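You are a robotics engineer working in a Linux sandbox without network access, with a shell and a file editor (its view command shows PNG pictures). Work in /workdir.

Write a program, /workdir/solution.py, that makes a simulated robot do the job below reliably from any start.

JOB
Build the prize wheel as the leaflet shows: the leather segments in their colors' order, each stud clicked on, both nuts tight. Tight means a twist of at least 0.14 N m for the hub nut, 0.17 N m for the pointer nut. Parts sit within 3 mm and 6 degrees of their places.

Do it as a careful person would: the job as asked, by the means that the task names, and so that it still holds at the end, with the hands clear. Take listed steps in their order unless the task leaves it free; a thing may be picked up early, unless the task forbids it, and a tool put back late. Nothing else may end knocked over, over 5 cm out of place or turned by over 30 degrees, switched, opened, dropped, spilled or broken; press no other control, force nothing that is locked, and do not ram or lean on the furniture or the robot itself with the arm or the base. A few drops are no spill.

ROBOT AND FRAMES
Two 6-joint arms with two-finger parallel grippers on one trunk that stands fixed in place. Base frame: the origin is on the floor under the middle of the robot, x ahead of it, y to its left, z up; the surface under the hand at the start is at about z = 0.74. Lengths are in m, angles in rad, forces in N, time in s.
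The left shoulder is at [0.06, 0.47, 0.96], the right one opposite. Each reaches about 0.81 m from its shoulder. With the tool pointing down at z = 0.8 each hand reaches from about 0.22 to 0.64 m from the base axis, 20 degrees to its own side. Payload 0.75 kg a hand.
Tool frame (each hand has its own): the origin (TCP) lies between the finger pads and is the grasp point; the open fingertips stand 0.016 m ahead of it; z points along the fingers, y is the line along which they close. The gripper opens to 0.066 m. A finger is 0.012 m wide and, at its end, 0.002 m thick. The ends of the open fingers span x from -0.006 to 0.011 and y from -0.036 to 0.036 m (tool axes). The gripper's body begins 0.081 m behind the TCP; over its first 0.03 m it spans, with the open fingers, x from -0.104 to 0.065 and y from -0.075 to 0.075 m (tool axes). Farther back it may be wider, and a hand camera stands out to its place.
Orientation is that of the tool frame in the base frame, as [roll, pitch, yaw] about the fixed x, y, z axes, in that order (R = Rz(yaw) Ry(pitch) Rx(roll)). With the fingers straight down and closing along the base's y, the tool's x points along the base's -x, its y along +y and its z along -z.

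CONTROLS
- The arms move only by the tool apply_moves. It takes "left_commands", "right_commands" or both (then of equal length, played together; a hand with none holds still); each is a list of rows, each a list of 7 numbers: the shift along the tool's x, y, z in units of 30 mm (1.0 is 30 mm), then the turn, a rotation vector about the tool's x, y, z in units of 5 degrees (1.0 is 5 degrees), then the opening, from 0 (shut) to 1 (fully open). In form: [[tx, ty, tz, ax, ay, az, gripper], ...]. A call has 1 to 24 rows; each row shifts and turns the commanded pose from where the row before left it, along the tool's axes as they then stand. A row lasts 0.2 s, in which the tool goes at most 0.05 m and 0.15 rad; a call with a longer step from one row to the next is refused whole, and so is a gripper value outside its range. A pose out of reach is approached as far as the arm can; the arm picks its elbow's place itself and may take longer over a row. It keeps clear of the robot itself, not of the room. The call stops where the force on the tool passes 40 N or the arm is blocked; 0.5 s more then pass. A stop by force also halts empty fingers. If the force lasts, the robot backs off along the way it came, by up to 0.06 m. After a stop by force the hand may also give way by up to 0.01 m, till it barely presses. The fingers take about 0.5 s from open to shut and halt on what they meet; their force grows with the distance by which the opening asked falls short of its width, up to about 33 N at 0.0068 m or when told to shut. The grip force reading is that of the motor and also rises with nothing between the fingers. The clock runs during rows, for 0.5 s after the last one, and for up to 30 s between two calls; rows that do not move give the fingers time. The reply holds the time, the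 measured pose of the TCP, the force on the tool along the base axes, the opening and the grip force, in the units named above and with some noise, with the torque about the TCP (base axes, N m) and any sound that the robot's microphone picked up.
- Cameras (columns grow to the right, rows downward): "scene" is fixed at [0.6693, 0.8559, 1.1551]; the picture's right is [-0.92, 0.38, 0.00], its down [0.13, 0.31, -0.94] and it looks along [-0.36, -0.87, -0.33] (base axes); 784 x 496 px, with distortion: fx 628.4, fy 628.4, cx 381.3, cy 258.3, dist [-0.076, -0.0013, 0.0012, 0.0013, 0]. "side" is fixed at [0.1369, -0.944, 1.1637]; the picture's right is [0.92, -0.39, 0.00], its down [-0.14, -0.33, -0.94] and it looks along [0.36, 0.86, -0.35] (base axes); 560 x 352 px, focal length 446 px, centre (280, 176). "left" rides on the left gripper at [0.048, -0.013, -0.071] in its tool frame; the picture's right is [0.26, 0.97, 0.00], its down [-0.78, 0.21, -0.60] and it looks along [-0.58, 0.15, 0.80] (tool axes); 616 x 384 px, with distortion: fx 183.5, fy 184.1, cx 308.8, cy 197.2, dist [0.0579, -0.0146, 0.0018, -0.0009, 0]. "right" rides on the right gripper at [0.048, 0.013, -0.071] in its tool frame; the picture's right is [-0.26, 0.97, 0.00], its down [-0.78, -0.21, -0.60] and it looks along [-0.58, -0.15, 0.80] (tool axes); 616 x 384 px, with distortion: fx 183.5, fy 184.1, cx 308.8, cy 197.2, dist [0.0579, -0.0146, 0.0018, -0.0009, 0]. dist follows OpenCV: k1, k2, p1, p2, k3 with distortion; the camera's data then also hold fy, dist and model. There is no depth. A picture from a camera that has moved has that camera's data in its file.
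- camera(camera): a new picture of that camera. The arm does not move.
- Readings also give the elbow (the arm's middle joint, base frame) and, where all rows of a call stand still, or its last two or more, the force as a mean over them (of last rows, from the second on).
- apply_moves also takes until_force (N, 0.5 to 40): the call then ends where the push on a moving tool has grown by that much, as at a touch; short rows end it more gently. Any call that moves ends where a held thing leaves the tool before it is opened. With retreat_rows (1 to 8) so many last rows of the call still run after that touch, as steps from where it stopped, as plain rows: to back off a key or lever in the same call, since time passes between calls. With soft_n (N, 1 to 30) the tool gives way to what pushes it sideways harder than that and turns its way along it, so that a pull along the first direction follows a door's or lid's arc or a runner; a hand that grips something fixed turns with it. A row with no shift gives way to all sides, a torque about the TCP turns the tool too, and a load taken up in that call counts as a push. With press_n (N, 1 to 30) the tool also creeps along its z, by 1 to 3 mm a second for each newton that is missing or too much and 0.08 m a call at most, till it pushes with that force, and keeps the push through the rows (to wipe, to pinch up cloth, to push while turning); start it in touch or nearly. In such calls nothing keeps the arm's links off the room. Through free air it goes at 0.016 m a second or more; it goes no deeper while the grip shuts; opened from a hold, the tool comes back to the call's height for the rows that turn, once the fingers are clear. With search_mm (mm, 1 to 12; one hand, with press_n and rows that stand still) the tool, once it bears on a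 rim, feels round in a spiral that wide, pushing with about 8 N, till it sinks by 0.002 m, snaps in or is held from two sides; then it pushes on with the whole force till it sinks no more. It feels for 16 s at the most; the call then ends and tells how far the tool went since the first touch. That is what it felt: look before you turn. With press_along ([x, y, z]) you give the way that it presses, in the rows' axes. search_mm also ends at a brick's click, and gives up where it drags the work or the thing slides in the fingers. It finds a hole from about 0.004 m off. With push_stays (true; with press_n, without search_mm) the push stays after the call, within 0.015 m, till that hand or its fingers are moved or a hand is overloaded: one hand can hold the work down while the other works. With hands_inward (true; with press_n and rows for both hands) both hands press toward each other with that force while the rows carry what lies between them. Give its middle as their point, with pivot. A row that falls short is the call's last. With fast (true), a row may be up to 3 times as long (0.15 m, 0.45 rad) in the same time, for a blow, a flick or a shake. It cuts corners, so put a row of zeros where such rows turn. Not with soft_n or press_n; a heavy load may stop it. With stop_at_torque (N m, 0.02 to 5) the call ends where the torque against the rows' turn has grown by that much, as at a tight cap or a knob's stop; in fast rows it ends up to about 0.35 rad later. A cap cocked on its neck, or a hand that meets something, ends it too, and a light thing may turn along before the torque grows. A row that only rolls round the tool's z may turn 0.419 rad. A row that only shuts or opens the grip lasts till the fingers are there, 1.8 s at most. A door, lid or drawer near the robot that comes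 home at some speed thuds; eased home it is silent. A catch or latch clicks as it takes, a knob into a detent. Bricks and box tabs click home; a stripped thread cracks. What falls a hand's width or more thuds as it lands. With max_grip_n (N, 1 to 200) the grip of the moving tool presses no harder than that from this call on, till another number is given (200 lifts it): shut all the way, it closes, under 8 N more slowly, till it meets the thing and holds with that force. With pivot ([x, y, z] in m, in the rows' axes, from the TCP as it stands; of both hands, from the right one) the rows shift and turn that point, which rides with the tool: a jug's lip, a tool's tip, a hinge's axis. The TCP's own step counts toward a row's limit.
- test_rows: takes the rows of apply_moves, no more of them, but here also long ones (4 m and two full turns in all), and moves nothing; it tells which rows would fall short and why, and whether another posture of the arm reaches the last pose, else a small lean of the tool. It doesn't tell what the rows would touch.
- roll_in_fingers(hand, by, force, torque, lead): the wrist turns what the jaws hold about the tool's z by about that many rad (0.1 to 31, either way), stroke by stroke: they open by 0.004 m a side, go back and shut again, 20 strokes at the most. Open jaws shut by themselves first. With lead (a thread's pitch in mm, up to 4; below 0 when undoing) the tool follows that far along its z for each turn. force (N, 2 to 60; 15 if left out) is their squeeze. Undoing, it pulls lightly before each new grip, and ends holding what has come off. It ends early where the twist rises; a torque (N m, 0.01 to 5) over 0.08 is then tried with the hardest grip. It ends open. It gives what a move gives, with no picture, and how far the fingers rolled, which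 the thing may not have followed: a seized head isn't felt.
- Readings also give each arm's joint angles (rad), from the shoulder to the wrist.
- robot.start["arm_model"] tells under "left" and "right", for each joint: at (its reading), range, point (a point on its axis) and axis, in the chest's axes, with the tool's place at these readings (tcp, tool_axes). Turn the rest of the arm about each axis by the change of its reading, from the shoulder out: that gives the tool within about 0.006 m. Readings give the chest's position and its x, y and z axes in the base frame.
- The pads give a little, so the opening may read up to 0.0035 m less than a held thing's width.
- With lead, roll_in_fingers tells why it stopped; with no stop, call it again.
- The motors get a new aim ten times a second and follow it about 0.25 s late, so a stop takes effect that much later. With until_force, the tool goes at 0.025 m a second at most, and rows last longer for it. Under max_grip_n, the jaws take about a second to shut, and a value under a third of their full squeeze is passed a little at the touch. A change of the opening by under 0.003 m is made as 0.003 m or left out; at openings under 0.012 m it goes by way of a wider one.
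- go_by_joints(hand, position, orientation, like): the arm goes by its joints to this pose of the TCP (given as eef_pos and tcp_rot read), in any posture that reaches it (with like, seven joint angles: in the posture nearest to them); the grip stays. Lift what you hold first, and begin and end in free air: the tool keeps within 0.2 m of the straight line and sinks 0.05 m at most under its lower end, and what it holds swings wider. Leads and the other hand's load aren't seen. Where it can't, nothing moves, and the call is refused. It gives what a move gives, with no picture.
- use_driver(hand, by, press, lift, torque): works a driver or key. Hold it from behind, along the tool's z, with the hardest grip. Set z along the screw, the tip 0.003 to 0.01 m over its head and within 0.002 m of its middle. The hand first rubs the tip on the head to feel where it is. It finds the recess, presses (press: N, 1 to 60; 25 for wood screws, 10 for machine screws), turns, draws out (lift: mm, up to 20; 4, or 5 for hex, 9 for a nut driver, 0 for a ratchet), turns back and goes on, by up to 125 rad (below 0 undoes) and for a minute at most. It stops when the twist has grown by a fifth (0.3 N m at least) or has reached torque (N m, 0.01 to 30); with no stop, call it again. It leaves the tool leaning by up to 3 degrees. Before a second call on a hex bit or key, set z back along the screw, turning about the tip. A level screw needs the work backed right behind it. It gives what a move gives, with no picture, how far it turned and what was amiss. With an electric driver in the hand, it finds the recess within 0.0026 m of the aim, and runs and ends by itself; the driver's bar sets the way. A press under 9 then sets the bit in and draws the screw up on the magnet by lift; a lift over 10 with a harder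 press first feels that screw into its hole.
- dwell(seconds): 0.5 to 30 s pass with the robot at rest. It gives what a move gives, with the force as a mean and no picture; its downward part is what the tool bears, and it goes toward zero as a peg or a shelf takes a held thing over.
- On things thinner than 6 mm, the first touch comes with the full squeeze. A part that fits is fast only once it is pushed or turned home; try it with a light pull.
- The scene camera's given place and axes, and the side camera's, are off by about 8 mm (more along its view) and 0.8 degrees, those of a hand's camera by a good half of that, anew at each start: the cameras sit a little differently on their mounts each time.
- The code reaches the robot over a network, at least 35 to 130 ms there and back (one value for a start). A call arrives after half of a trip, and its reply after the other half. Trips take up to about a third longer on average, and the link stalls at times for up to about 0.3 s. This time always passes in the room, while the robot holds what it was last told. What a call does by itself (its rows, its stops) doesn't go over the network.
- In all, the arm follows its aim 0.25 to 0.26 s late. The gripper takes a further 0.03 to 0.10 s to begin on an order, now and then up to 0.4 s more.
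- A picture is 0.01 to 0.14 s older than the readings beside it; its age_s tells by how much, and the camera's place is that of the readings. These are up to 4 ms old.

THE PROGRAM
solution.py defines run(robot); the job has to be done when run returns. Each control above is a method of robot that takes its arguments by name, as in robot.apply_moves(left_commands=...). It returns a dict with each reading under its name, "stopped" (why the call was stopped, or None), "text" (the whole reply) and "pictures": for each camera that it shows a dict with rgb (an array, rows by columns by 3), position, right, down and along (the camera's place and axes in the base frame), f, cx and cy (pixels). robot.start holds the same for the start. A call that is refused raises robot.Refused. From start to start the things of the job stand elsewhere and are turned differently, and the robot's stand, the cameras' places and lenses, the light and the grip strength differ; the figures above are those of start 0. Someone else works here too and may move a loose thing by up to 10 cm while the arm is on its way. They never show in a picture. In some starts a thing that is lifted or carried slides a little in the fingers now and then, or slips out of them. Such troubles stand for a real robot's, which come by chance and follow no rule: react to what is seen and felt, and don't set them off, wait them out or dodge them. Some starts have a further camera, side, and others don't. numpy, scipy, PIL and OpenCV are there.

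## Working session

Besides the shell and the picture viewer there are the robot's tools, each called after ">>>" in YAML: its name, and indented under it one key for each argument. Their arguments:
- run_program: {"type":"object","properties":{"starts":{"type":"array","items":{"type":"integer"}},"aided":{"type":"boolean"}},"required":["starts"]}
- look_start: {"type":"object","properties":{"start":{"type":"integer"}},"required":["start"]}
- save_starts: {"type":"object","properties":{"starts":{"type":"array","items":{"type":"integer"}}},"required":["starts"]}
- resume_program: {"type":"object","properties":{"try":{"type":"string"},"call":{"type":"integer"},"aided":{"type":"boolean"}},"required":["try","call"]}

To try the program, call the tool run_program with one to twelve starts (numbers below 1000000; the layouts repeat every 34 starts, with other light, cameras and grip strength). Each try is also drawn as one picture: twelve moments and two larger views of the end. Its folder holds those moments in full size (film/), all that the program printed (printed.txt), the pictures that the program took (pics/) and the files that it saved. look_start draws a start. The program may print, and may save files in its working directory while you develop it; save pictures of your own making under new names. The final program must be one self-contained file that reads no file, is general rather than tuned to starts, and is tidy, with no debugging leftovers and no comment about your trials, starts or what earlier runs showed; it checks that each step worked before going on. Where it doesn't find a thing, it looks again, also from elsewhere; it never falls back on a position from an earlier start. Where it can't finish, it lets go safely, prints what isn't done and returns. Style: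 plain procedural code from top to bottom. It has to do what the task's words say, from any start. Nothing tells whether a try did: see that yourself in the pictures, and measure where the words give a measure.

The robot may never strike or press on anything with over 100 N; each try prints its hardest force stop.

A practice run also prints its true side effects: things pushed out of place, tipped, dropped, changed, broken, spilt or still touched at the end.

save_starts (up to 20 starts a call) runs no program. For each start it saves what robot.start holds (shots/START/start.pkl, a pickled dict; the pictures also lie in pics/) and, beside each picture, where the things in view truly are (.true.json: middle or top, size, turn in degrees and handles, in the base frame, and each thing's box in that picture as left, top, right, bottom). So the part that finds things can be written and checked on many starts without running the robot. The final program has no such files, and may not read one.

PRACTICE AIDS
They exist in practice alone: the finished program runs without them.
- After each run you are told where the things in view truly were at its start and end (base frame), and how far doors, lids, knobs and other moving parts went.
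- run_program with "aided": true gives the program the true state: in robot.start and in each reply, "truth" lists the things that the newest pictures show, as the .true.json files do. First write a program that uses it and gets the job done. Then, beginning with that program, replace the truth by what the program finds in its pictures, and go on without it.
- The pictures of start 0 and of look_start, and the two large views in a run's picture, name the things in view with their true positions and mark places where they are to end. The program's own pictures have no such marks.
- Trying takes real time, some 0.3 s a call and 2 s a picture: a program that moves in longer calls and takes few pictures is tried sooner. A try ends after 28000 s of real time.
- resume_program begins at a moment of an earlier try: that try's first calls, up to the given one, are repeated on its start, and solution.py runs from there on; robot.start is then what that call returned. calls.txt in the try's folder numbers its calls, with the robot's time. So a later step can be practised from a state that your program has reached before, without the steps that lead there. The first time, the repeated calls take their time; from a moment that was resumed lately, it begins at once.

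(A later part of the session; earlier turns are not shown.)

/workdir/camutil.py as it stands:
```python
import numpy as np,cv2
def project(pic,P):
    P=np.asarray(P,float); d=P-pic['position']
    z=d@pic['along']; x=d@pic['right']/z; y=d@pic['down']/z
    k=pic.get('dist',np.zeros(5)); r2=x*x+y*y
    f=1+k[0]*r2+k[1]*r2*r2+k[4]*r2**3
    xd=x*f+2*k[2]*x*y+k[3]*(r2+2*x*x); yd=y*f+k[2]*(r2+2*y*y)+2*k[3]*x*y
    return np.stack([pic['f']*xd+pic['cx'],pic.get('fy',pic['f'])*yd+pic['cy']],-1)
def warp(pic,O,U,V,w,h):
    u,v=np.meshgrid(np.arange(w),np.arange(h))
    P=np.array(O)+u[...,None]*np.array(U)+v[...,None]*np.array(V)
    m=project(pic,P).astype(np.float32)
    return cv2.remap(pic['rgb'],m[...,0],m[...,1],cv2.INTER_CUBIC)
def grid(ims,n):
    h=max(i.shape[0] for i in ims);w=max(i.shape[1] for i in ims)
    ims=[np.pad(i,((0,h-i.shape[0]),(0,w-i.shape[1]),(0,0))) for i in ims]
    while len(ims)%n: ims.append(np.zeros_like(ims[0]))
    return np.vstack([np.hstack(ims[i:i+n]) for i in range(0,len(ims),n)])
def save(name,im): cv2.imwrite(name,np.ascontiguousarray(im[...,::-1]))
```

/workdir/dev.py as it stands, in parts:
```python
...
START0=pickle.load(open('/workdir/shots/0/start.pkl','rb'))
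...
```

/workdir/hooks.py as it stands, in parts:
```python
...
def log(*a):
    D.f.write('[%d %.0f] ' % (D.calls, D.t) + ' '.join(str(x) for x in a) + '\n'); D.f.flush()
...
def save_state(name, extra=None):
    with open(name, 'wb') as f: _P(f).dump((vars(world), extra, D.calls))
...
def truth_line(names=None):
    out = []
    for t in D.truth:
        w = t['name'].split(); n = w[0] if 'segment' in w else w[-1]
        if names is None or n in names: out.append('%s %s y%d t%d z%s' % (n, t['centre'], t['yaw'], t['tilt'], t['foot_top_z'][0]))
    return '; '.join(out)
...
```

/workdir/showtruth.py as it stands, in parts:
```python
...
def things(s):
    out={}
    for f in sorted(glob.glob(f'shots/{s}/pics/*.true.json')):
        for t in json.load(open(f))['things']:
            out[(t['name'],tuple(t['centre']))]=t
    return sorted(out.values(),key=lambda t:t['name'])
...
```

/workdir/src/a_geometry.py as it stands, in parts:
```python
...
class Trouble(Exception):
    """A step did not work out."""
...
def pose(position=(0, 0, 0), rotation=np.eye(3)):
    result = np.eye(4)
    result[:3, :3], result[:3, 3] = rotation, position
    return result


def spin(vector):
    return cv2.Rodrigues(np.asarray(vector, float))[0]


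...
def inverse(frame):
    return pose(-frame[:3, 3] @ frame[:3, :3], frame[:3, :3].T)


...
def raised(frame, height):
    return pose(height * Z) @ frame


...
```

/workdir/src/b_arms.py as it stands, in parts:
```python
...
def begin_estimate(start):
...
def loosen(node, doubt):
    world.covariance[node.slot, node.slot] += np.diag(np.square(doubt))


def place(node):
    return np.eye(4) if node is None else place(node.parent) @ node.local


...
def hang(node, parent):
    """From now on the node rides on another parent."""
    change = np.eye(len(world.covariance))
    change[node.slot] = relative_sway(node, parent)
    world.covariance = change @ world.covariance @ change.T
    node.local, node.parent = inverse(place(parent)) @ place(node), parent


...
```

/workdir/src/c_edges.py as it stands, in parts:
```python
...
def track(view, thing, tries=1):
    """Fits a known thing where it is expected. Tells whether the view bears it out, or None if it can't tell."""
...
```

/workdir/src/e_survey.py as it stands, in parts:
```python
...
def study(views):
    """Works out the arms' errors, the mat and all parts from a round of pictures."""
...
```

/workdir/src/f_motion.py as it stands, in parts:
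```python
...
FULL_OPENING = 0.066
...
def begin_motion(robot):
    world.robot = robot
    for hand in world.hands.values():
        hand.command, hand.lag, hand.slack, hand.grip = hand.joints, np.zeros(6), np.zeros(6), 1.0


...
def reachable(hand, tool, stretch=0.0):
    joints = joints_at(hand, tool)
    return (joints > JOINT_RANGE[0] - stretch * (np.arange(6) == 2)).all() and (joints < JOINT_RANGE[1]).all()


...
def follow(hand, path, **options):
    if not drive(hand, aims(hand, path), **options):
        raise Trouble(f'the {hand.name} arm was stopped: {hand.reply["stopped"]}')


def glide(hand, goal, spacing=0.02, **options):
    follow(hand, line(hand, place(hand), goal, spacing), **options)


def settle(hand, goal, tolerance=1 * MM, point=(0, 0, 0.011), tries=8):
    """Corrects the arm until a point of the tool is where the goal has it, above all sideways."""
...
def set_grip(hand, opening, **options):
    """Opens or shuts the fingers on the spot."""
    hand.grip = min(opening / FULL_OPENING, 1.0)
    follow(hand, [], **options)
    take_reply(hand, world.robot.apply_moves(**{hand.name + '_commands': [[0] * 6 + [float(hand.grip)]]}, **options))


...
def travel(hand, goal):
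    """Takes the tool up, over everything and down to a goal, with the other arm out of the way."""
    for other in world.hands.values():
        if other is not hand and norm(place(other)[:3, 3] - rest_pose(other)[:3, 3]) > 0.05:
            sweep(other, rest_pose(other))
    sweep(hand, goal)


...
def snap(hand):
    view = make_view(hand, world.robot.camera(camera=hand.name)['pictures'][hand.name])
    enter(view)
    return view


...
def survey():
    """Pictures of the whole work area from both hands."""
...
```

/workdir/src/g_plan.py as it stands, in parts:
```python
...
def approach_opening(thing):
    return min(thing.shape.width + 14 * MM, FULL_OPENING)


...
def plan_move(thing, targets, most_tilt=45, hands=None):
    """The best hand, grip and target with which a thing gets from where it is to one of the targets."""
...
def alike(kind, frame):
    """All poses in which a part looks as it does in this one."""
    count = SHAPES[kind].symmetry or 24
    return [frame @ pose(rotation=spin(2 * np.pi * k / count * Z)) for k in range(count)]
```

```bash
cd /workdir && cat src/g_plan.py hooks.py dev.py build.sh t3.py
```

```text
# ---------------------------------------------------------------- choosing grips

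PAD = np.array([3.5, 0, 11]) * MM
# Where the pads take each kind of part (mm), and the directions of closing that fit it (degrees; None for any).
GRIPS = {'plinth': ((0, 0, 40), None), 'bush': ((0, 0, 8), None), 'disc': ((0, 0, 21), None),
         'segment': ((-3.3, 0, 7), (90, 270)), 'stud': ((0, 0, 6.5), None), 'cover': ((0, 0, 8), None),
         'hub nut': ((0, 0, 12), None), 'post': ((0, 0, 36), (0, 90, 180, 270)), 'arrow': ((10, 0, 6.2), (0, 180)),
         'pointer nut': ((0, 0, 11), None)}


def skin(shape, spacing):
    """Points along all edges of a shape."""
    return np.vstack([np.linspace(*ends, int(norm(ends[1] - ends[0]) / spacing) + 2) for ends in shape.ends])


BARE_FINGER, BARE_BODY = solid([BLADE, KNUCKLE, FINGER_ROOT]), solid([BODY])
FINGER_SKIN, BODY_SKIN = skin(BARE_FINGER, 4 * MM), skin(BARE_BODY, 10 * MM)


def distance_to(shape, frame, points):
    """How near points come to a shape, up to 2 cm."""
    points, nearest = carry(inverse(frame), points), 0.02
    for hull in shape.hulls:
        near = points[norm(points - hull.middle) < hull.radius + 0.02]
        if len(near):
            nearest = min(nearest, (near @ hull.planes[:, :3].T + hull.planes[:, 3]).max(1).min())
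    return nearest


def leaflet_distance(points):
    """How near points come to the room of the leaflet, which leans back behind the mat."""
    offset = points - place(world.things['mat'])[:3, 3]
    front = MAT_SIZE[0] / 2 + 0.3 * offset[:, 2] - offset[:, 0]
    return np.maximum(front, abs(offset[:, 1]) - 0.25).min()


def room(tool, opening, skip):
    """The least distance of the gripper from other things. The floor counts as 4 mm lower than it is."""
    pieces = [(BARE_FINGER, frame, FINGER_SKIN) for frame in finger_frames(tool, opening)]
    pieces.append((BARE_BODY, tool, BODY_SKIN))
    points = np.vstack([carry(frame, spots) for _, frame, spots in pieces])
    nearest = min(points[:, 2].min() - TABLE + 4 * MM, leaflet_distance(points))
    for thing in world.things.values():
        frame = place(thing)
        if thing.kind == 'mat':
            nearest = min(nearest, distance_to(thing.shape, raised(frame, -4 * MM), points))
        elif thing is not skip and norm((frame - tool)[:2, 3]) < thing.shape.radius + 0.22:
            corners = carry(frame, thing.shape.points)
            nearest = min(nearest, distance_to(thing.shape, frame, points),
                          *(distance_to(shape, piece, corners) for shape, piece, _ in pieces))
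    return nearest


def grip_in(kind, yaw, tilt):
    """The tool's pose in a part's axes, tilted about the line along which the fingers close."""
    axes = tool_axes(yaw, tilt)
    point = np.array(GRIPS[kind][0]) * MM
    tips = (BLADE[:2] * MM - PAD) @ axes[2] + point[2]
    return pose(point - axes @ PAD + max(0, 2 * MM - tips.min()) * Z, axes)


def approach_opening(thing):
    return min(thing.shape.width + 14 * MM, FULL_OPENING)


def strain(hand, tool):
    """How awkward a pose is for the arm; infinite if it or the way up from it is out of reach."""
    if not (reachable(hand, tool) and reachable(hand, raised(tool, 0.03), 0.1)):
        return np.inf
    joints = joints_at(hand, tool)
    return 0.1 * joints[5] ** 2 + 0.5 * joints[3] ** 2 + 3 * max(0, 0.95 - joints[2])


def plan_move(thing, targets, most_tilt=45, hands=None):
    """The best hand, grip and target with which a thing gets from where it is to one of the targets."""
    yaws = GRIPS[thing.kind][1] or range(0, 360, 15)
    start, options = place(thing), []
    for hand, tilt in itertools.product(hands or world.hands.values(), range(-most_tilt, most_tilt + 1, 5)):
        grips = [grip_in(thing.kind, yaw * DEG, tilt * DEG) for yaw in yaws]
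        starts = [(strain(hand, start @ grip), grip) for grip in grips]
        starts = [(cost, grip) for cost, grip in starts if cost < np.inf]
        if starts:
            options.append((hand, tilt, starts))
    best = None
    for hand, tilt, starts in sorted(options, key=lambda option: abs(option[1])):
        base = abs(tilt) / 20
        if best and base > best.cost:
            break
        ends = {}
        for cost, grip in sorted(starts, key=lambda pair: pair[0]):
            if best and base + cost > best.cost:
                break
            cost += base + crowding(start @ grip, approach_opening(thing), thing)
            for target in targets if cost < np.inf else ():
                total = cost + strain(hand, target @ grip)
                if total < (best.cost if best else np.inf):
                    total += crowding(target @ grip, thing.shape.width + 8 * MM, thing)
                    if total < (best.cost if best else np.inf):
                        best = Record(hand=hand, grip=grip, target=target, cost=total, tilt=tilt)
    return best


def crowding(tool, opening, thing):
    free = room(tool, opening, thing)
    return np.inf if free < 1 * MM else max(0.0, 5 - free / MM) * 0.4


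def alike(kind, frame):
    """All poses in which a part looks as it does in this one."""
    count = SHAPES[kind].symmetry or 24
    return [frame @ pose(rotation=spin(2 * np.pi * k / count * Z)) for k in range(count)]


# ================= development hooks
import os, sys, pickle, types, time as _time, traceback
np.set_printoptions(precision=3, suppress=True, linewidth=200)
cv2.setNumThreads(1)
_m = types.ModuleType('rec'); _m.Record = Record; Record.__module__ = 'rec'; sys.modules['rec'] = _m
D = Record(calls=0, pics=0, truth={}, t=0.0, t0=_time.time(), f=None)
def log(*a):
    D.f.write('[%d %.0f] ' % (D.calls, D.t) + ' '.join(str(x) for x in a) + '\n'); D.f.flush()
class _P(pickle.Pickler):
    def persistent_id(self, o):
        if isinstance(o, Proxy): return 'robot'
        if isinstance(o, Record) and hasattr(o, 'hulls'):
            return next((k for k, s in SHAPES.items() if s is o), None)
        if isinstance(o, dict) and 'text' in o and 'stopped' in o: return 'none'
class _U(pickle.Unpickler):
    def persistent_load(self, k): return D.robot if k == 'robot' else SHAPES.get(k)
def save_state(name, extra=None):
    with open(name, 'wb') as f: _P(f).dump((vars(world), extra, D.calls))
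def load_state(name):
    w, extra, D.calls = _U(open(name, 'rb')).load(); vars(world).clear(); vars(world).update(w); return extra
class Proxy:
    def __init__(self, r): self.r = r; self.start = r.start; self.Refused = r.Refused
    def __getattr__(self, n):
        def f(**k):
            r = getattr(self.r, n)(**k); D.calls += 1; D.t = r.get('time', D.t)
            if r.get('truth'): D.truth = r['truth']
            if n == 'camera': D.picture = r['pictures'][k['camera']]
            elif n != 'test_rows':
                odd = [l for l in r['text'].split('\n') if not l.startswith(('time', 'left_', 'right_', 'chest', 'left joints', 'right joints'))]
                if odd or r['stopped']: log('   REPLY', n, {a: b for a, b in k.items() if 'commands' not in a}, r['stopped'], odd)
            return r
        return f
_snap = snap
def snap(hand):
    v = _snap(hand); D.pics += 1
    save_state('snap%03d.pkl' % D.pics, (hand.name, D.picture, D.truth)); return v
def truth_line(names=None):
    out = []
    for t in D.truth:
        w = t['name'].split(); n = w[0] if 'segment' in w else w[-1]
        if names is None or n in names: out.append('%s %s y%d t%d z%s' % (n, t['centre'], t['yaw'], t['tilt'], t['foot_top_z'][0]))
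    return '; '.join(out)
_run = globals().get('run')
def run(robot):
    D.robot = Proxy(robot); D.f = open('log.txt', 'w')
    try:
        experiment(D.robot)
    except Exception:
        log(traceback.format_exc()); print(traceback.format_exc()[-400:])
    log('END', D.pics, 'pics', '%.0f s real' % (_time.time() - D.t0)); print('calls', D.calls, 'pics', D.pics, 'real %.0f' % (_time.time() - D.t0))
import os,glob,pickle,sys
os.environ['OMP_NUM_THREADS']='1';os.environ['OPENBLAS_NUM_THREADS']='1'
exec(compile(''.join(open(f).read() for f in sorted(glob.glob('/workdir/src/*.py'))+['/workdir/hooks.py']),'core','exec'))
cv2.setNumThreads(1)
from camutil import grid,save
np.set_printoptions(precision=3,suppress=True,linewidth=200)
START0=pickle.load(open('/workdir/shots/0/start.pkl','rb'))
def overlay(view,bodies,k=2,others=None,col=(0,255,0),im=None,gamma=1):
    if im is None: im=cv2.resize((255*(view.rgb.clip(0,255)/255)**gamma).astype(np.uint8),None,fx=k,fy=k,interpolation=cv2.INTER_CUBIC)
    for i,(shape,frame) in enumerate(bodies):
        p,_,_=visible_edges(view,shape,frame,bodies[:i]+bodies[i+1:] if others is None else others)
        for u in project(view,carry(frame,p)):
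            a=np.round((u+0.5)*k-0.5).astype(int)
            if 0<=a[1]<im.shape[0] and 0<=a[0]<im.shape[1]: im[a[1],a[0]]=col
    return im
def logview(l):
    h=world.hands[l['cam']];h.opening=l['r'][l['cam']+'_grip_width'];return make_view(h,l['pic'])
def truth_err(T,quiet=False):
    out=[]
    for t in T:
        w=t['name'].split();n=w[0] if 'segment' in w else w[-1]
        c=[x for k,x in world.things.items() if k.split()[0]==n]
        if not c: out.append(n+':MISSING');continue
        th=min(c,key=lambda x:norm(carry(place(x),x.shape.middle)-t['centre']));F=place(th);e=(carry(F,th.shape.middle)-t['centre'])*1e3
        out.append('%s(%.0f %.0f %.0f%s)'%(n,*e,' t%.0f/%d'%(lean(F)/DEG,t['tilt']) if t['tilt'] or lean(F)>2*DEG else ''))
    return ' '.join(out)
def scene(view,k=1,**kw):
    enter(view);b=blockers(view);return overlay(view,b,k,**kw)
#!/bin/sh
cd /workdir; cat src/*.py hooks.py ${1:-exp.py} > solution.py; python3 -c "import ast;ast.parse(open('solution.py').read())"
from dev import *
import time
def go(s):
    begin_estimate(START0);t0=time.time()
    L=[l for l in pickle.load(open(f'runs/008_start{s}/log.pkl','rb')) if l['kind']=='survey'];V=[logview(l) for l in L]
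    study(V)
    print(s,'%.0fs'%(time.time()-t0),len(world.things),[((h.camera.local-h.mount)[:3,3]*1e3).round(1).tolist() for h in world.hands.values()],place(world.things['mat'])[:2,3],truth_err(L[0]['truth']))
    return [scene(V[i],2)[:420,150:1090] for i in (0,1)]
from multiprocessing import Pool
ims=Pool(2).map(go,list(map(int,sys.argv[1:])))
save('v/a.png',grid(sum(ims[:3],[]),2))
```

View /workdir/start0/pics/000_scene.png

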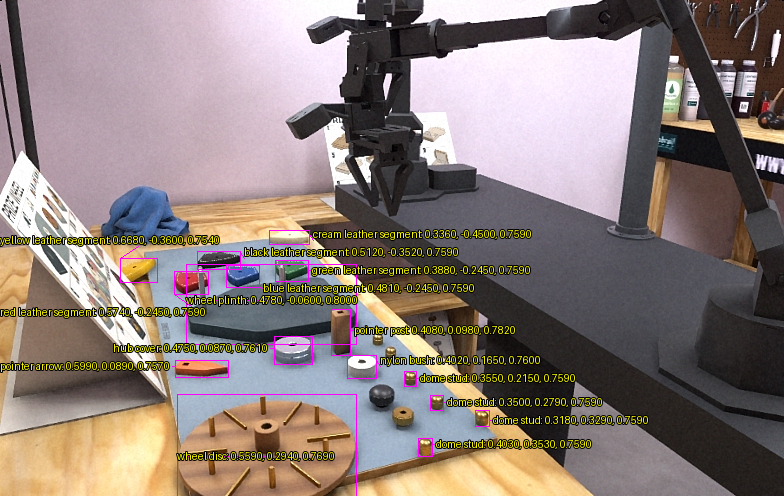

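View /workdir/start0/pics/000_left.png

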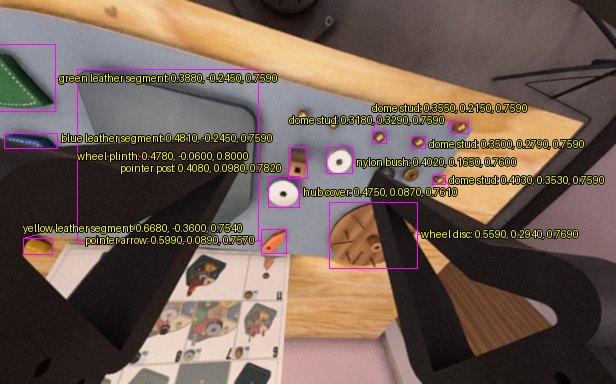

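```bash
cd /workdir && cat showtruth.py camutil.py && python3 showtruth.py 0; ls runs; ls shots/0 shots/0/*; head -c 1500 shots/0/pics/*scene.true.json
```

```text
import json,glob,sys
def things(s):
    out={}
    for f in sorted(glob.glob(f'shots/{s}/pics/*.true.json')):
        for t in json.load(open(f))['things']:
            out[(t['name'],tuple(t['centre']))]=t
    return sorted(out.values(),key=lambda t:t['name'])
if __name__=='__main__':
  for s in sys.argv[1:]:
    print('== ',s)
    for t in things(s): print('  ',t['name'],t['centre'],t['size'],t['yaw'],t['tilt'],t['foot_top_z'],{k:v for k,v in t.items() if k not in('name','centre','size','yaw','tilt','foot_top_z','box')} or '')
import numpy as np,cv2
def project(pic,P):
    P=np.asarray(P,float); d=P-pic['position']
    z=d@pic['along']; x=d@pic['right']/z; y=d@pic['down']/z
    k=pic.get('dist',np.zeros(5)); r2=x*x+y*y
    f=1+k[0]*r2+k[1]*r2*r2+k[4]*r2**3
    xd=x*f+2*k[2]*x*y+k[3]*(r2+2*x*x); yd=y*f+k[2]*(r2+2*y*y)+2*k[3]*x*y
    return np.stack([pic['f']*xd+pic['cx'],pic.get('fy',pic['f'])*yd+pic['cy']],-1)
def warp(pic,O,U,V,w,h):
    u,v=np.meshgrid(np.arange(w),np.arange(h))
    P=np.array(O)+u[...,None]*np.array(U)+v[...,None]*np.array(V)
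    m=project(pic,P).astype(np.float32)
    return cv2.remap(pic['rgb'],m[...,0],m[...,1],cv2.INTER_CUBIC)
def grid(ims,n):
    h=max(i.shape[0] for i in ims);w=max(i.shape[1] for i in ims)
    ims=[np.pad(i,((0,h-i.shape[0]),(0,w-i.shape[1]),(0,0))) for i in ims]
    while len(ims)%n: ims.append(np.zeros_like(ims[0]))
    return np.vstack([np.hstack(ims[i:i+n]) for i in range(0,len(ims),n)])
def save(name,im): cv2.imwrite(name,np.ascontiguousarray(im[...,::-1]))
==  0
   black leather segment [0.512, -0.352, 0.759] [0.056, 0.086, 0.014] 98.0 0 [0.752, 0.766] 
   blue leather segment [0.481, -0.245, 0.759] [0.056, 0.086, 0.014] 0.0 0 [0.752, 0.766] 
   cream leather segment [0.336, -0.45, 0.759] [0.056, 0.086, 0.014] 70.0 0 [0.752, 0.766] 
   dome stud [0.403, 0.353, 0.759] [0.015, 0.015, 0.015] -83.0 0 [0.752, 0.767] 
   dome stud [0.35, 0.279, 0.759] [0.015, 0.015, 0.015] -90.0 0 [0.752, 0.767] 
   dome stud [0.318, 0.329, 0.759] [0.015, 0.015, 0.015] 81.0 0 [0.752, 0.767] 
   dome stud [0.355, 0.215, 0.759] [0.015, 0.015, 0.015] 77.0 0 [0.752, 0.767] 
   green leather segment [0.388, -0.245, 0.759] [0.056, 0.086, 0.014] 0.0 0 [0.752, 0.766] 
   hub cover [0.475, 0.087, 0.761] [0.052, 0.052, 0.018] -57.0 0 [0.752, 0.77] 
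   nylon bush [0.402, 0.165, 0.76] [0.038, 0.038, 0.016] -90.0 0 [0.752, 0.768] 
   pointer arrow [0.599, 0.089, 0.757] [0.024, 0.07, 0.01] -118.0 0 [0.752, 0.762] 
   pointer post [0.408, 0.098, 0.782] [0.022, 0.022, 0.06] -90.0 0 [0.752, 0.812] 
   red leather segment [0.574, -0.245, 0.759] [0.056, 0.086, 0.014] 0.0 0 [0.752, 0.766] 
   wheel disc [0.559, 0.294, 0.769] [0.186, 0.186, 0.034] 171.0 0 [0.752, 0.786] 
   wheel plinth [0.478, -0.06, 0.8] [0.19, 0.245, 0.096] -90.0 0 [0.752, 0.848] 
   yellow leather segment [0.668, -0.36, 0.754] [0.056, 0.086, 0.014] 134.0 13 [0.736, 0.772] 
003_start0
004_start0
005_start0
006_start0
007_start0
007_start26
008_start35
008_start45
008_start51
008_start52
008_start54
008_start55
008_start57
008_start64
shots/0/start.pkl

shots/0:
pics
start.pkl

shots/0/pics:
000_left.json
000_left.png
000_left.true.json
000_right.json
000_right.png
000_right.true.json
000_scene.json
000_scene.png
000_scene.true.json
000_side.json
000_side.png
000_side.true.json
{"time_s": 0.0, "things": [{"name": "wheel plinth", "centre": [0.478, -0.06, 0.8], "size": [0.19, 0.245, 0.096], "yaw": -90.0, "tilt": 0, "foot_top_z": [0.752, 0.848], "box": [186, 264, 356, 344]}, {"name": "nylon bush", "centre": [0.402, 0.165, 0.76], "size": [0.038, 0.038, 0.016], "yaw": -90.0, "tilt": 0, "foot_top_z": [0.752, 0.768], "box": [347, 355, 376, 378]}, {"name": "wheel disc", "centre": [0.559, 0.294, 0.769], "size": [0.186, 0.186, 0.034], "yaw": 171.0, "tilt": 0, "foot_top_z": [0.752, 0.786], "box": [177, 394, 356, 514]}, {"name": "red leather segment", "centre": [0.574, -0.245, 0.759], "size": [0.056, 0.086, 0.014], "yaw": 0.0, "tilt": 0, "foot_top_z": [0.752, 0.766], "box": [174, 271, 208, 294]}, {"name": "cream leather segment", "centre": [0.336, -0.45, 0.759], "size":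 [0.056, 0.086, 0.014], "yaw": 70.0, "tilt": 0, "foot_top_z": [0.752, 0.766], "box": [269, 230, 309, 244]}, {"name": "blue leather segment", "centre": [0.481, -0.245, 0.759], "size": [0.056, 0.086, 0.014], "yaw": 0.0, "tilt": 0, "foot_top_z": [0.752, 0.766], "box": [226, 265, 259, 287]}, {"name": "yellow leather segment", "centre": [0.668, -0.36, 0.754], "size": [0.056, 0.086, 0.014], "yaw": 134.0, "tilt": 13, "foot_top_z": [0.736, 0.772], "box": [120, 258, 157, 282]}, {"name": "black leather segment", "centre": [0.512, -0.352, 0.759], "size": [0.056, 0.086, 0.014], "yaw": 98.0, "tilt": 0, "foot_top_z": [0.752, 0.766], "box": [197, 251, 240, 269]}, {"name": "green leather segment", "centre": [0.3
```

```bash
cd /workdir && ls -t v | head -50; python3 -c "
import pickle
L=pickle.load(open('runs/005_start0/log.pkl','rb'))
print(type(L),len(L))
for i,l in enumerate(L):
    print(i,{k:(v if isinstance(v,(str,int,float)) else type(v).__name__) for k,v in l.items()}, l['pic']['position'] if 'pic' in l else '')
" | cut -c1-250; cat exp.py
```

```text
a.png
c.png
b.png
scene_b.png
scene_a.png
<class 'list'> 25
0 {'cam': 'left', 'pic': 'dict', 'r': 'dict', 'truth': 'list'} [0.3519 0.2516 1.0174]
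1 {'cam': 'left', 'pic': 'dict', 'r': 'dict', 'truth': 'list'} [0.3548 0.2427 0.896 ]
2 {'cam': 'left', 'pic': 'dict', 'r': 'dict', 'truth': 'list'} [0.3731 0.3004 0.875 ]
3 {'cam': 'left', 'pic': 'dict', 'r': 'dict', 'truth': 'list'} [0.3903 0.1836 0.9121]
4 {'cam': 'left', 'pic': 'dict', 'r': 'dict', 'truth': 'list'} [0.39   0.1839 0.9609]
5 {'cam': 'left', 'pic': 'dict', 'r': 'dict', 'truth': 'list'} [0.4456 0.1196 0.9441]
6 {'cam': 'left', 'pic': 'dict', 'r': 'dict', 'truth': 'list'} [0.5273 0.1232 0.8646]
7 {'cam': 'left', 'pic': 'dict', 'r': 'dict', 'truth': 'list'} [0.5006 0.296  0.9708]
8 {'cam': 'left', 'pic': 'dict', 'r': 'dict', 'truth': 'list'} [0.5313 0.2927 0.9051]
9 {'cam': 'left', 'pic': 'dict', 'r': 'dict', 'truth': 'list'} [0.4681 0.3048 0.8362]
10 {'cam': 'left', 'pic': 'dict', 'r': 'dict', 'truth': 'list'} [0.3992 0.2765 0.9642]
11 {'cam': 'left', 'pic': 'dict', 'r': 'dict', 'truth': 'list'} [0.2523 0.3539 1.0705]
12 {'cam': 'right', 'pic': 'dict', 'r': 'dict', 'truth': 'list'} [ 0.3684 -0.2574  0.9714]
13 {'cam': 'right', 'pic': 'dict', 'r': 'dict', 'truth': 'list'} [ 0.4474 -0.2517  0.8809]
14 {'cam': 'right', 'pic': 'dict', 'r': 'dict', 'truth': 'list'} [ 0.3728 -0.2544  0.8649]
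15 {'cam': 'right', 'pic': 'dict', 'r': 'dict', 'truth': 'list'} [ 0.3757 -0.2224  1.0139]
16 {'cam': 'right', 'pic': 'dict', 'r': 'dict', 'truth': 'list'} [ 0.4103 -0.1057  1.0421]
17 {'cam': 'right', 'pic': 'dict', 'r': 'dict', 'truth': 'list'} [ 0.4064 -0.0911  0.9485]
18 {'cam': 'right', 'pic': 'dict', 'r': 'dict', 'truth': 'list'} [ 0.374  -0.1217  0.8876]
19 {'cam': 'right', 'pic': 'dict', 'r': 'dict', 'truth': 'list'} [ 0.4953 -0.1018  0.9015]
20 {'cam': 'right', 'pic': 'dict', 'r': 'dict', 'truth': 'list'} [ 0.4934 -0.1019  0.866 ]
21 {'cam': 'right', 'pic': 'dict', 'r': 'dict', 'truth': 'list'} [ 0.4434 -0.1326  1.0145]
22 {'cam': 'right', 'pic': 'dict', 'r': 'dict', 'truth': 'list'} [ 0.5363 -0.1392  0.9171]
23 {'cam': 'right', 'pic': 'dict', 'r': 'dict', 'truth': 'list'} [ 0.574  -0.1625  0.8676]
24 {'cam': 'right', 'pic': 'dict', 'r': 'dict', 'truth': 'list'} [ 0.5509 -0.037   0.8749]
def reach(h,p,R):
    q=ik(h,p,R)
    return q is not None and np.linalg.norm(np.array(p)-HAND*R[:,2]-SHOULDER[h])<0.58 and (q>LIM[:,0]+0.05).all() and (q<LIM[:,1]-0.05).all() and abs(q[3])<1.4
def goq(h,p,R,g):
    q0=ik(h,*B.cmd[h]);q1=ik(h,p,R)
    n=int(np.ceil(max(np.abs(q1-q0).max()/0.5,1)))
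    rr=[];a=B.cmd[h]
    for i in range(1,n+1):
        b=fk(h,q0+(q1-q0)*i/n);rr+=rows(*a,*b,g,0.045,0.14);a=b
    for i in range(0,len(rr),24): B.r=B.robot.apply_moves(**{h+'_commands':rr[i:i+24]})
    B.cmd[h]=a
    if B.r['stopped'] or np.linalg.norm(pose(B.r,h)[0]-p)>0.03: print('BAD',h,p,B.r['stopped'])
def run(robot):
    setup(robot); T={t['name']:np.array(t['centre']) for t in robot.start['truth']}
    rs=np.random.RandomState(int(T['wheel disc'][1]*1000))
    park={h:(np.array([0.3,-0.45*SIDE[h],1.0]),tool(0)) for h in SIDE}
    for h in SIDE: goq(h,*park[h],1)
    for h in SIDE:
        s=SIDE[h]
        for x,y,t in ((0.33,0.5,0),(0.33,0.17,0),(0.48,0.14,3),(0.48,0.45,0),(0.60,0.45,5),(0.59,0.2,14)):
            y=y*-s+(-0.08 if h=='left' else -0.02)
            while not reach(h,[x,y,0.94],tool(15*s,t,np.degrees(np.arctan2(y+0.47*s,x-0.06)))): t+=3
            goq(h,np.array([x,y,0.94]),tool(15*s,t,np.degrees(np.arctan2(y+0.47*s,x-0.06))),1); snap(h); B.log[-1]['kind']='survey'
        n=0
        while n<9:
            c=T['wheel disc'] if h=='left' and n%3 else T['wheel plinth']+[-0.03,0,0] if n%2==0 else T['blue leather segment'] if h=='right' else T['nylon bush']
            p=c+np.r_[rs.uniform(-0.04,0.04,2),0];p[2]=rs.uniform(0.9,0.97)
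            az=np.degrees(np.arctan2(p[1]+0.47*s,p[0]-0.06));t=rs.choice([0,0,0,15,30,45])
            R=tool(az+(rs.uniform(-120,120) if t==0 else rs.uniform(-20,20)),t,az)
            p[:2]-=R[:2,2]*0.08
            if not reach(h,p,R):
                if rs.rand()<0.01: n+=1
                continue
            goq(h,p,R,1); snap(h); B.log[-1]['kind']='cal'; n+=1
        goq(h,*park[h],1)
    dump()
```

```bash
cd /workdir && cat > t4.py <<'E'
from dev import *
L=pickle.load(open('runs/005_start0/log.pkl','rb'))
ims=[L[i]['pic']['rgb'] for i in (1,2,3,9)]
save('v/a.png',grid([cv2.resize(i[:260,100:520],None,fx=2,fy=2,interpolation=cv2.INTER_CUBIC) for i in ims],2))
s=START0['pictures']['scene']['rgb'];save('v/b.png',cv2.resize(s[300:470,260:510],None,fx=6,fy=6,interpolation=cv2.INTER_CUBIC))
E
python3 t4.py
```

```text
(no output)
```

View /workdir/v/a.png

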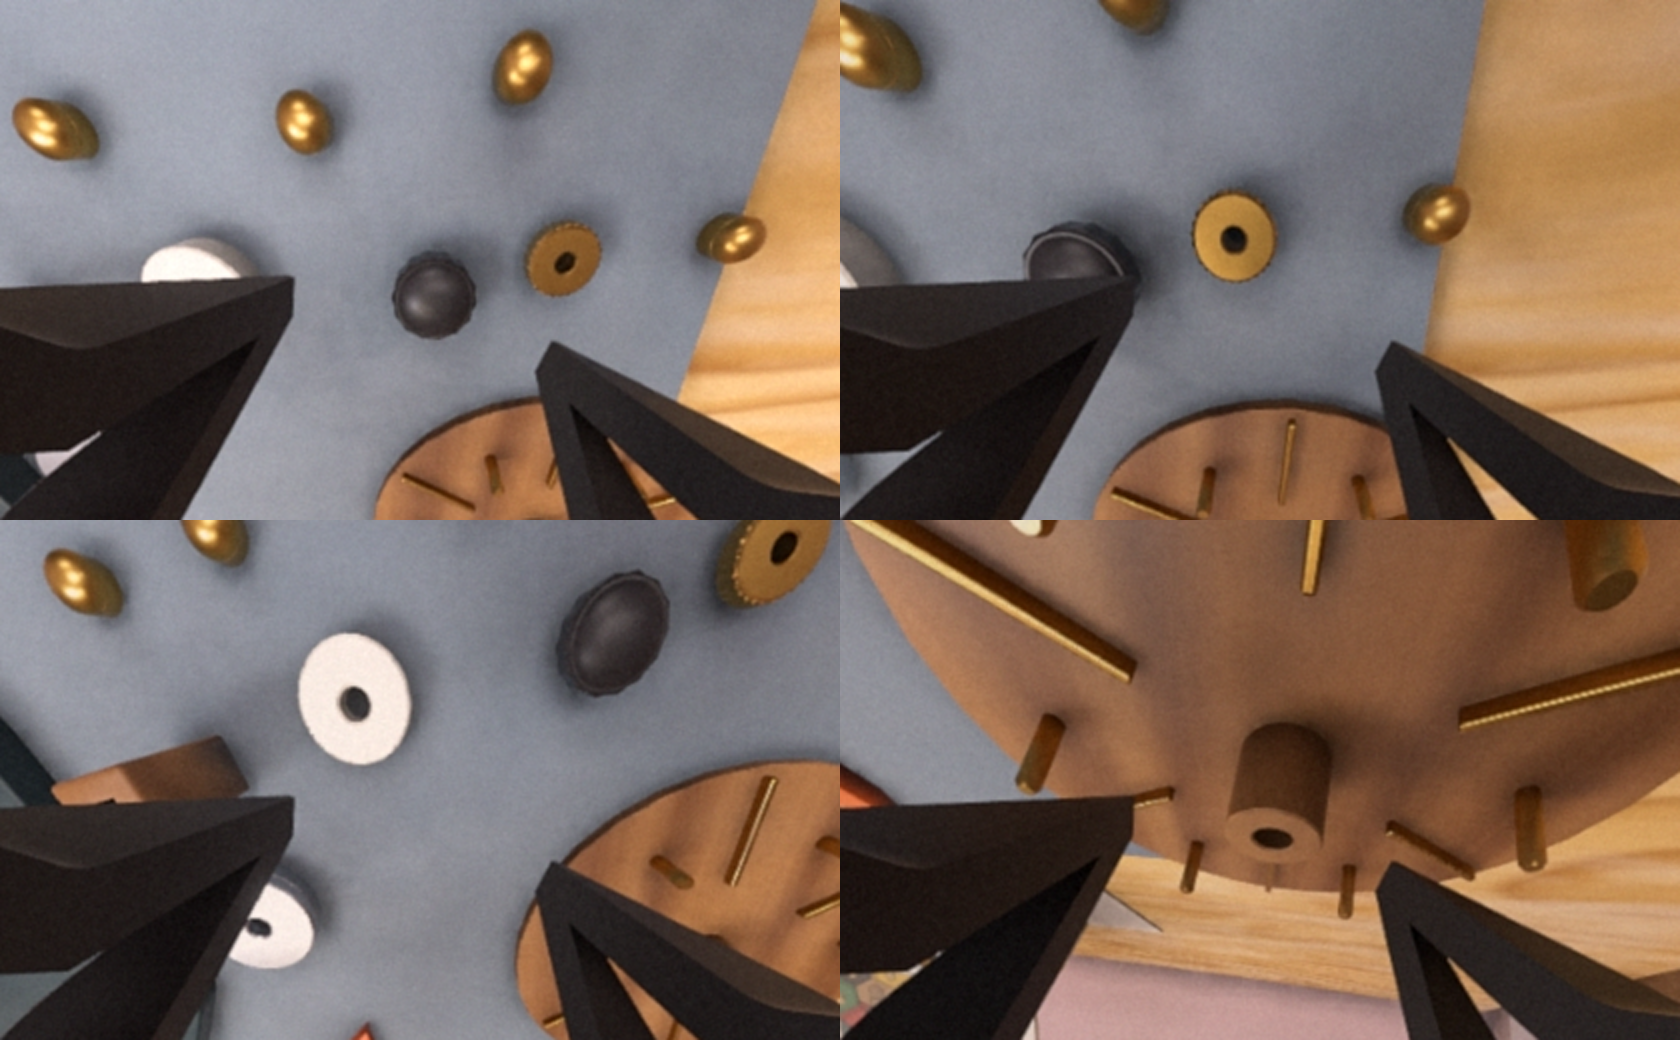

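View /workdir/v/b.png

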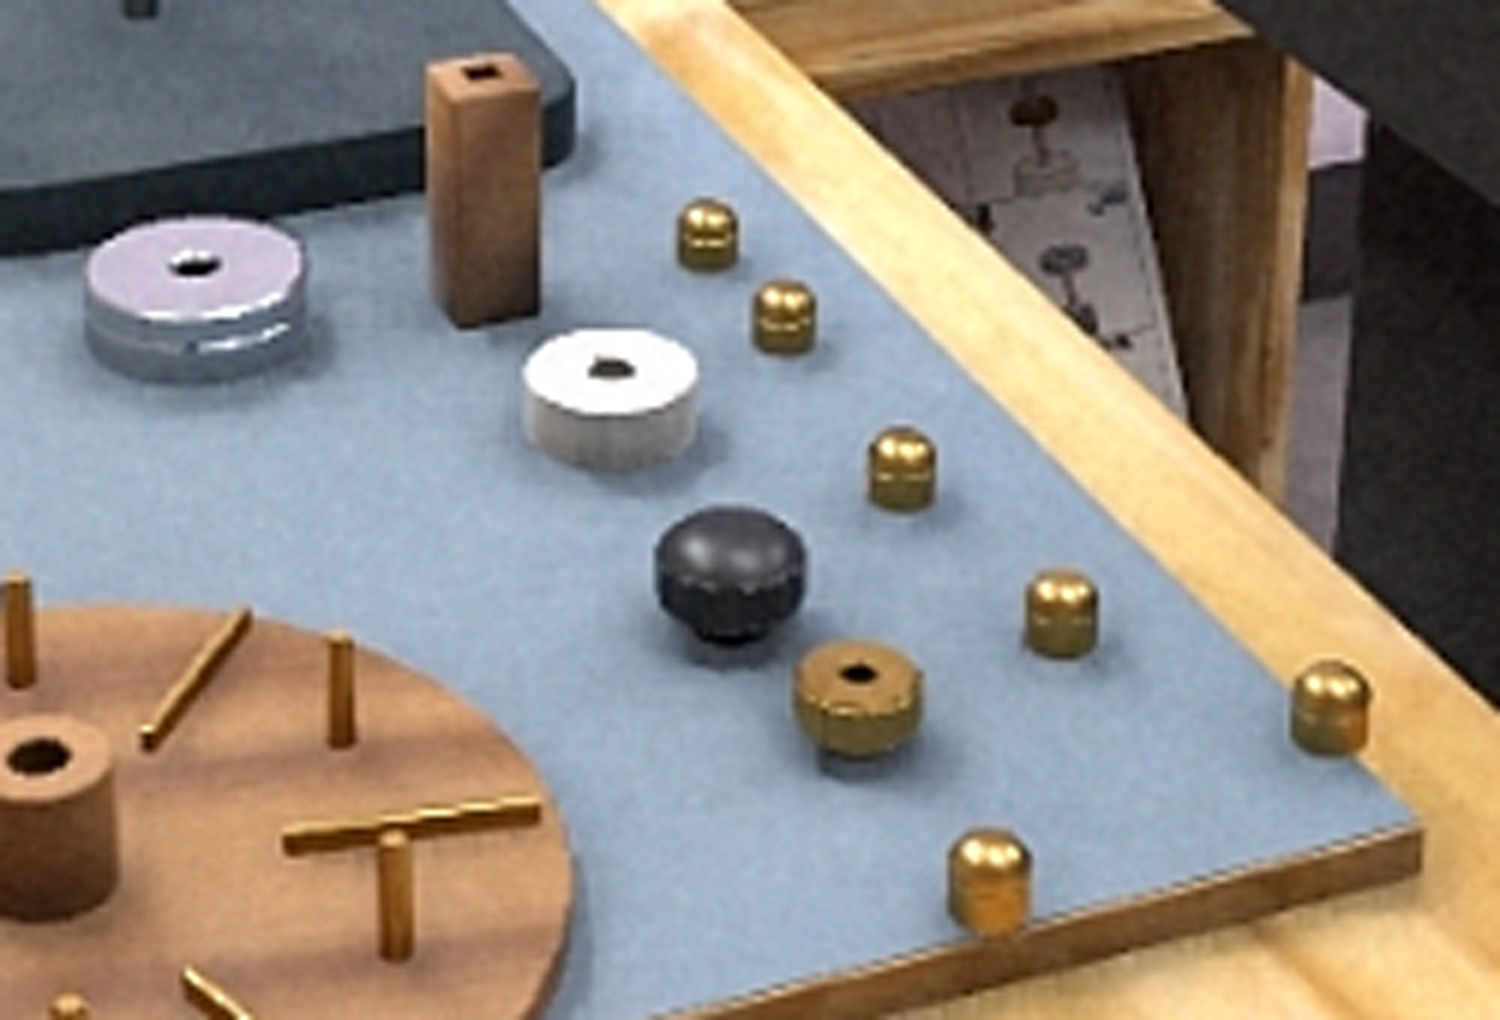

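```bash
cd /workdir && python3 - <<'E'
s=open('src/f_motion.py').read()
s=s.replace("    follow(hand, [], **options)\n","")
open('src/f_motion.py','w').write(s)
E
cat > src/h_handling.py <<'E'


# ---------------------------------------------------------------- picking and placing

def look(hand, *things):
    """Takes a picture and fits things in it. Each thing's `seen` tells whether the picture bore it out."""
    view = snap(hand)
    for thing in things:
        thing.seen = track(view, thing)
        if thing.seen is False:
            thing.seen = track(view, thing, 7)
    return view


def backed(tool, distance):
    return tool @ pose(-distance * Z)


def over(hand, tool, height):
    """A pose above another, drawn back along the fingers as far as the arm's reach demands."""
    ways = [raised(backed(tool, share * height), (1 - share) * height) for share in np.linspace(0, 1, 5)]
    return next((way for way in ways if reachable(hand, way, 0.1)), ways[-1])


def same_turn(frame, like):
    """A round part's pose, turned about its axis to resemble another."""
    between = inverse(frame) @ like
    return frame @ pose(rotation=spin(np.arctan2(between[1, 0] - between[0, 1], between[0, 0] + between[1, 1]) * Z))


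def take(thing, plan):
    """Grips a thing and lifts it."""
    hand, first = plan.hand, place(thing)
    hand.grip = approach_opening(thing) / FULL_OPENING

    def goal():
        return (place(thing) if thing.shape.symmetry else same_turn(place(thing), first)) @ plan.grip

    travel(hand, over(hand, goal(), 0.06))
    look(hand, thing, world.things['mat'])
    if not thing.seen:
        raise Trouble(f'the {thing.name} is not where it was')
    glide(hand, over(hand, goal(), 0.022))
    look(hand, thing)
    settle(hand, over(hand, goal(), 0.018), 1.5 * MM)
    glide(hand, raised(goal(), 2 * MM))
    settle(hand, goal(), 0.8 * MM, tries=4)
    set_grip(hand, 0)
    if abs(hand.opening + 1.5 * MM - thing.shape.width) > 3.5 * MM:
        raise Trouble(f'the fingers missed the {thing.name}')
    hang(thing, hand)
    hand.held = thing
    loosen(thing, np.r_[1.5 * MM, 1.5 * MM, 0.5 * MM, 0.01, 0.01, 0.04])
    glide(hand, over(hand, place(hand), 0.035), touching=True)
    look(hand, thing)
E
cat > exp.py <<'E'
def rel(hand, thing, target):
    return gap(target, place(thing)) * np.r_[[1e3] * 3, [1 / DEG] * 3]
def force(hand): return np.array(hand.reply[hand.name + '_ft_force'])
def experiment(robot):
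    begin_estimate(robot.start); begin_motion(robot)
    views = survey(); study(views)
    save_state('/workdir/st_survey.pkl' if os.access('/workdir', os.W_OK) else 'st_survey.pkl'); save_state('st_survey.pkl')
    log('survey', {k: place(t)[:3, 3].round(3).tolist() for k, t in world.things.items()})
    T = world.things; bush, plinth = T['bush'], T['plinth']
    plan = plan_move(bush, alike('bush', place(plinth) @ pose(19 * MM * Z)))
    hand = plan.hand
    log('plan', hand.name, plan.tilt, plan.cost)
    take(bush, plan)
    log('held', hand.opening, bush.seen, bush.score, (bush.local[:3, 3] * 1e3), inverse(plan.grip)[:3, 3] * 1e3, truth_line(['bush']))
    tool0 = plan.target @ plan.grip
    def goal(h):
        seat = same_turn(place(plinth) @ pose(19 * MM * Z), tool0 @ bush.local)
        return raised(seat, h) @ inverse(bush.local)
    travel(hand, goal(0.09))
    for h in (0.09, 0.072, 0.07):
        settle(hand, goal(h), 0.5 * MM)
        look(hand, bush, plinth)
        log('h', h, bush.seen, plinth.seen, plinth.score, rel(hand, bush, goal(0) @ bush.local), force(hand), truth_line(['bush', 'plinth']))
    ok = settle(hand, goal(0.07), 0.4 * MM)
    for h in (0.066, 0.063, 0.06, 0.057, 0.054, 0.05):
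        glide(hand, goal(h), touching=True)
        log('down', h, rel(hand, bush, goal(0) @ bush.local), force(hand))
    look(hand, bush, plinth)
    log('h', h, bush.seen, plinth.seen, plinth.score, rel(hand, bush, goal(0) @ bush.local), force(hand), truth_line(['bush', 'plinth']))
    save_state('st_end.pkl')
E
./build.sh
```

```text
(no output)
```

>>> run_program:
  starts: [0]
  aided: true

```text
start 0: the program ran to its end; ended at 110 s after 70 calls; force stops 0; side effects: pw bush is still touched; picture: runs/009_start0/film.png
truly, at the start (base frame, m): wheel plinth middle [0.478, -0.06, 0.8], turned -90.0 degrees; nylon bush middle [0.402, 0.165, 0.76], turned -90.0 degrees; wheel disc middle [0.559, 0.294, 0.769], turned 171.0 degrees; red leather segment middle [0.574, -0.245, 0.759], turned 0.0 degrees; cream leather segment middle [0.336, -0.45, 0.759], turned 70.0 degrees; blue leather segment middle [0.481, -0.245, 0.759], turned 0.0 degrees; yellow leather segment middle [0.668, -0.36, 0.754], turned 134.0 degrees; black leather segment middle [0.512, -0.352, 0.759], turned 98.0 degrees; green leather segment middle [0.388, -0.245, 0.759], turned 0.0 degrees; hub cover middle [0.475, 0.087, 0.761], turned -57.0 degrees; pointer post middle [0.408, 0.098, 0.782], turned -90.0 degrees; pointer arrow middle [0.599, 0.089, 0.757], turned -118.0 degrees; dome stud middle [0.403, 0.353, 0.759], turned -83.0 degrees; dome stud middle [0.35, 0.279, 0.759], turned -90.0 degrees; dome stud middle [0.318, 0.329, 0.759], turned 81.0 degrees; dome stud middle [0.355, 0.215, 0.759], turned 77.0 degrees
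truly, at the end (base frame, m): wheel plinth middle [0.478, -0.06, 0.8], turned -90.0 degrees; nylon bush middle [0.451, -0.062, 0.84], turned -75.0 degrees; wheel disc middle [0.559, 0.294, 0.769], turned 171.0 degrees; red leather segment middle [0.574, -0.245, 0.759], turned 0.0 degrees; cream leather segment middle [0.336, -0.45, 0.759], turned 70.0 degrees; blue leather segment middle [0.481, -0.245, 0.759], turned 0.0 degrees; yellow leather segment middle [0.668, -0.36, 0.754], turned 134.0 degrees; black leather segment middle [0.512, -0.352, 0.759], turned 98.0 degrees; green leather segment middle [0.388, -0.245, 0.759], turned 0.0 degrees; hub cover middle [0.475, 0.087, 0.761], turned -57.0 degrees; pointer post middle [0.408, 0.098, 0.782], turned -90.0 degrees; pointer arrow middle [0.599, 0.089, 0.757], turned -118.0 degrees; dome stud middle [0.403, 0.353, 0.759], turned -83.0 degrees; dome stud middle [0.35, 0.279, 0.759], turned -90.0 degrees; dome stud middle [0.318, 0.329, 0.759], turned 81.0 degrees; dome stud middle [0.355, 0.215, 0.759], turned 77.0 degrees
calls 70 pics 19 real 143
```

```bash
cd /workdir && cat runs/009_start0/log.txt | cut -c1-400; ls runs/009_start0; ls /workdir/*.pkl
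```

```text
[26 36] survey {'plinth': [0.448, -0.063, 0.752], 'disc': [0.556, 0.294, 0.752], 'blue': [0.482, -0.247, 0.752], 'cream': [0.334, -0.45, 0.752], 'red': [0.575, -0.247, 0.752], 'green': [0.389, -0.248, 0.752], 'black': [0.509, -0.352, 0.752], 'yellow': [0.67, -0.356, 0.744], 'cover': [0.472, 0.086, 0.752], 'bush': [0.398, 0.165, 0.752], 'arrow': [0.617, 0.077, 0.752], 'post': [0.405, 0.097, 0.752],
[26 36] plan left 25 3.06328405946509
[37 83] held 0.0359 True 0.7498302418551201 [ 6.722  0.307 19.059] [ 7.225  0.    18.988] bush [0.401, 0.165, 0.791] y-90 t0 z0.783
[47 93] h 0.09 True True 0.8529535057911624 [ 0.178 -0.699 89.948  0.177 -0.568  0.038] [ 5.1 -7.4  1.6] plinth [0.478, -0.06, 0.8] y-90 t0 z0.752; bush [0.45, -0.061, 0.869] y-75 t1 z0.86
[56 100] h 0.072 True True 0.9270544650697692 [-0.483  0.718 71.834  0.273  0.116 -0.07 ] [ 5.1 -7.5 -2.8] plinth [0.478, -0.06, 0.8] y-90 t0 z0.752; bush [0.449, -0.059, 0.851] y-75 t1 z0.843
[63 104] h 0.07 True True 0.9050788312115271 [ 0.217  0.161 69.812  0.245  0.117 -0.021] [-10.9  16.4  -1.1] plinth [0.478, -0.06, 0.8] y-90 t0 z0.752; bush [0.45, -0.06, 0.849] y-75 t1 z0.841
[64 105] down 0.066 [ 0.695 -1.16  66.875 -0.181 -0.083  0.073] [  8.2 -11.2   0.5]
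[65 106] down 0.063 [ 0.912 -1.702 66.047 -0.35  -0.128  0.021] [ 6.5 -8.1 -0.2]
[66 107] down 0.06 [ 0.288 -1.567 62.07  -0.407 -0.317  0.08 ] [ 2.7 -2.   3.5]
[67 108] down 0.057 [-0.129 -1.65  59.855 -0.402 -0.355 -0.119] [-1.4 -0.1  4.1]
[68 109] down 0.054 [ 0.358 -2.539 60.21  -0.733 -0.45  -0.11 ] [-0.9  0.   6.7]
[69 110] down 0.05 [ 0.672 -3.106 60.186 -0.899 -0.497 -0.105] [-1.2  1.2  9.2]
[70 110] h 0.05 True True 0.9030086356812465 [ 0.876 -3.561 60.021 -0.879 -0.43  -0.091] [-1.2  1.2  9.2] plinth [0.478, -0.06, 0.8] y-90 t0 z0.752; bush [0.451, -0.062, 0.84] y-75 t2 z0.831
[70 110] END 19 pics 143 s real
calls.txt
film
film.png
log.txt
pics
printed.txt
snap001.pkl
snap002.pkl
snap003.pkl
snap004.pkl
snap005.pkl
snap006.pkl
snap007.pkl
snap008.pkl
snap009.pkl
snap010.pkl
snap011.pkl
snap012.pkl
snap013.pkl
snap014.pkl
snap015.pkl
snap016.pkl
snap017.pkl
snap018.pkl
snap019.pkl
solution.py
st_end.pkl
st_survey.pkl
/workdir/ba1.pkl
/workdir/ba_35.pkl
/workdir/ba_45.pkl
/workdir/ba_51.pkl
/workdir/ba_52.pkl
/workdir/ba_54.pkl
/workdir/ba_55.pkl
/workdir/ba_57.pkl
/workdir/ba_64.pkl
/workdir/colours.pkl
/workdir/fingviews.pkl
/workdir/st_survey.pkl
```

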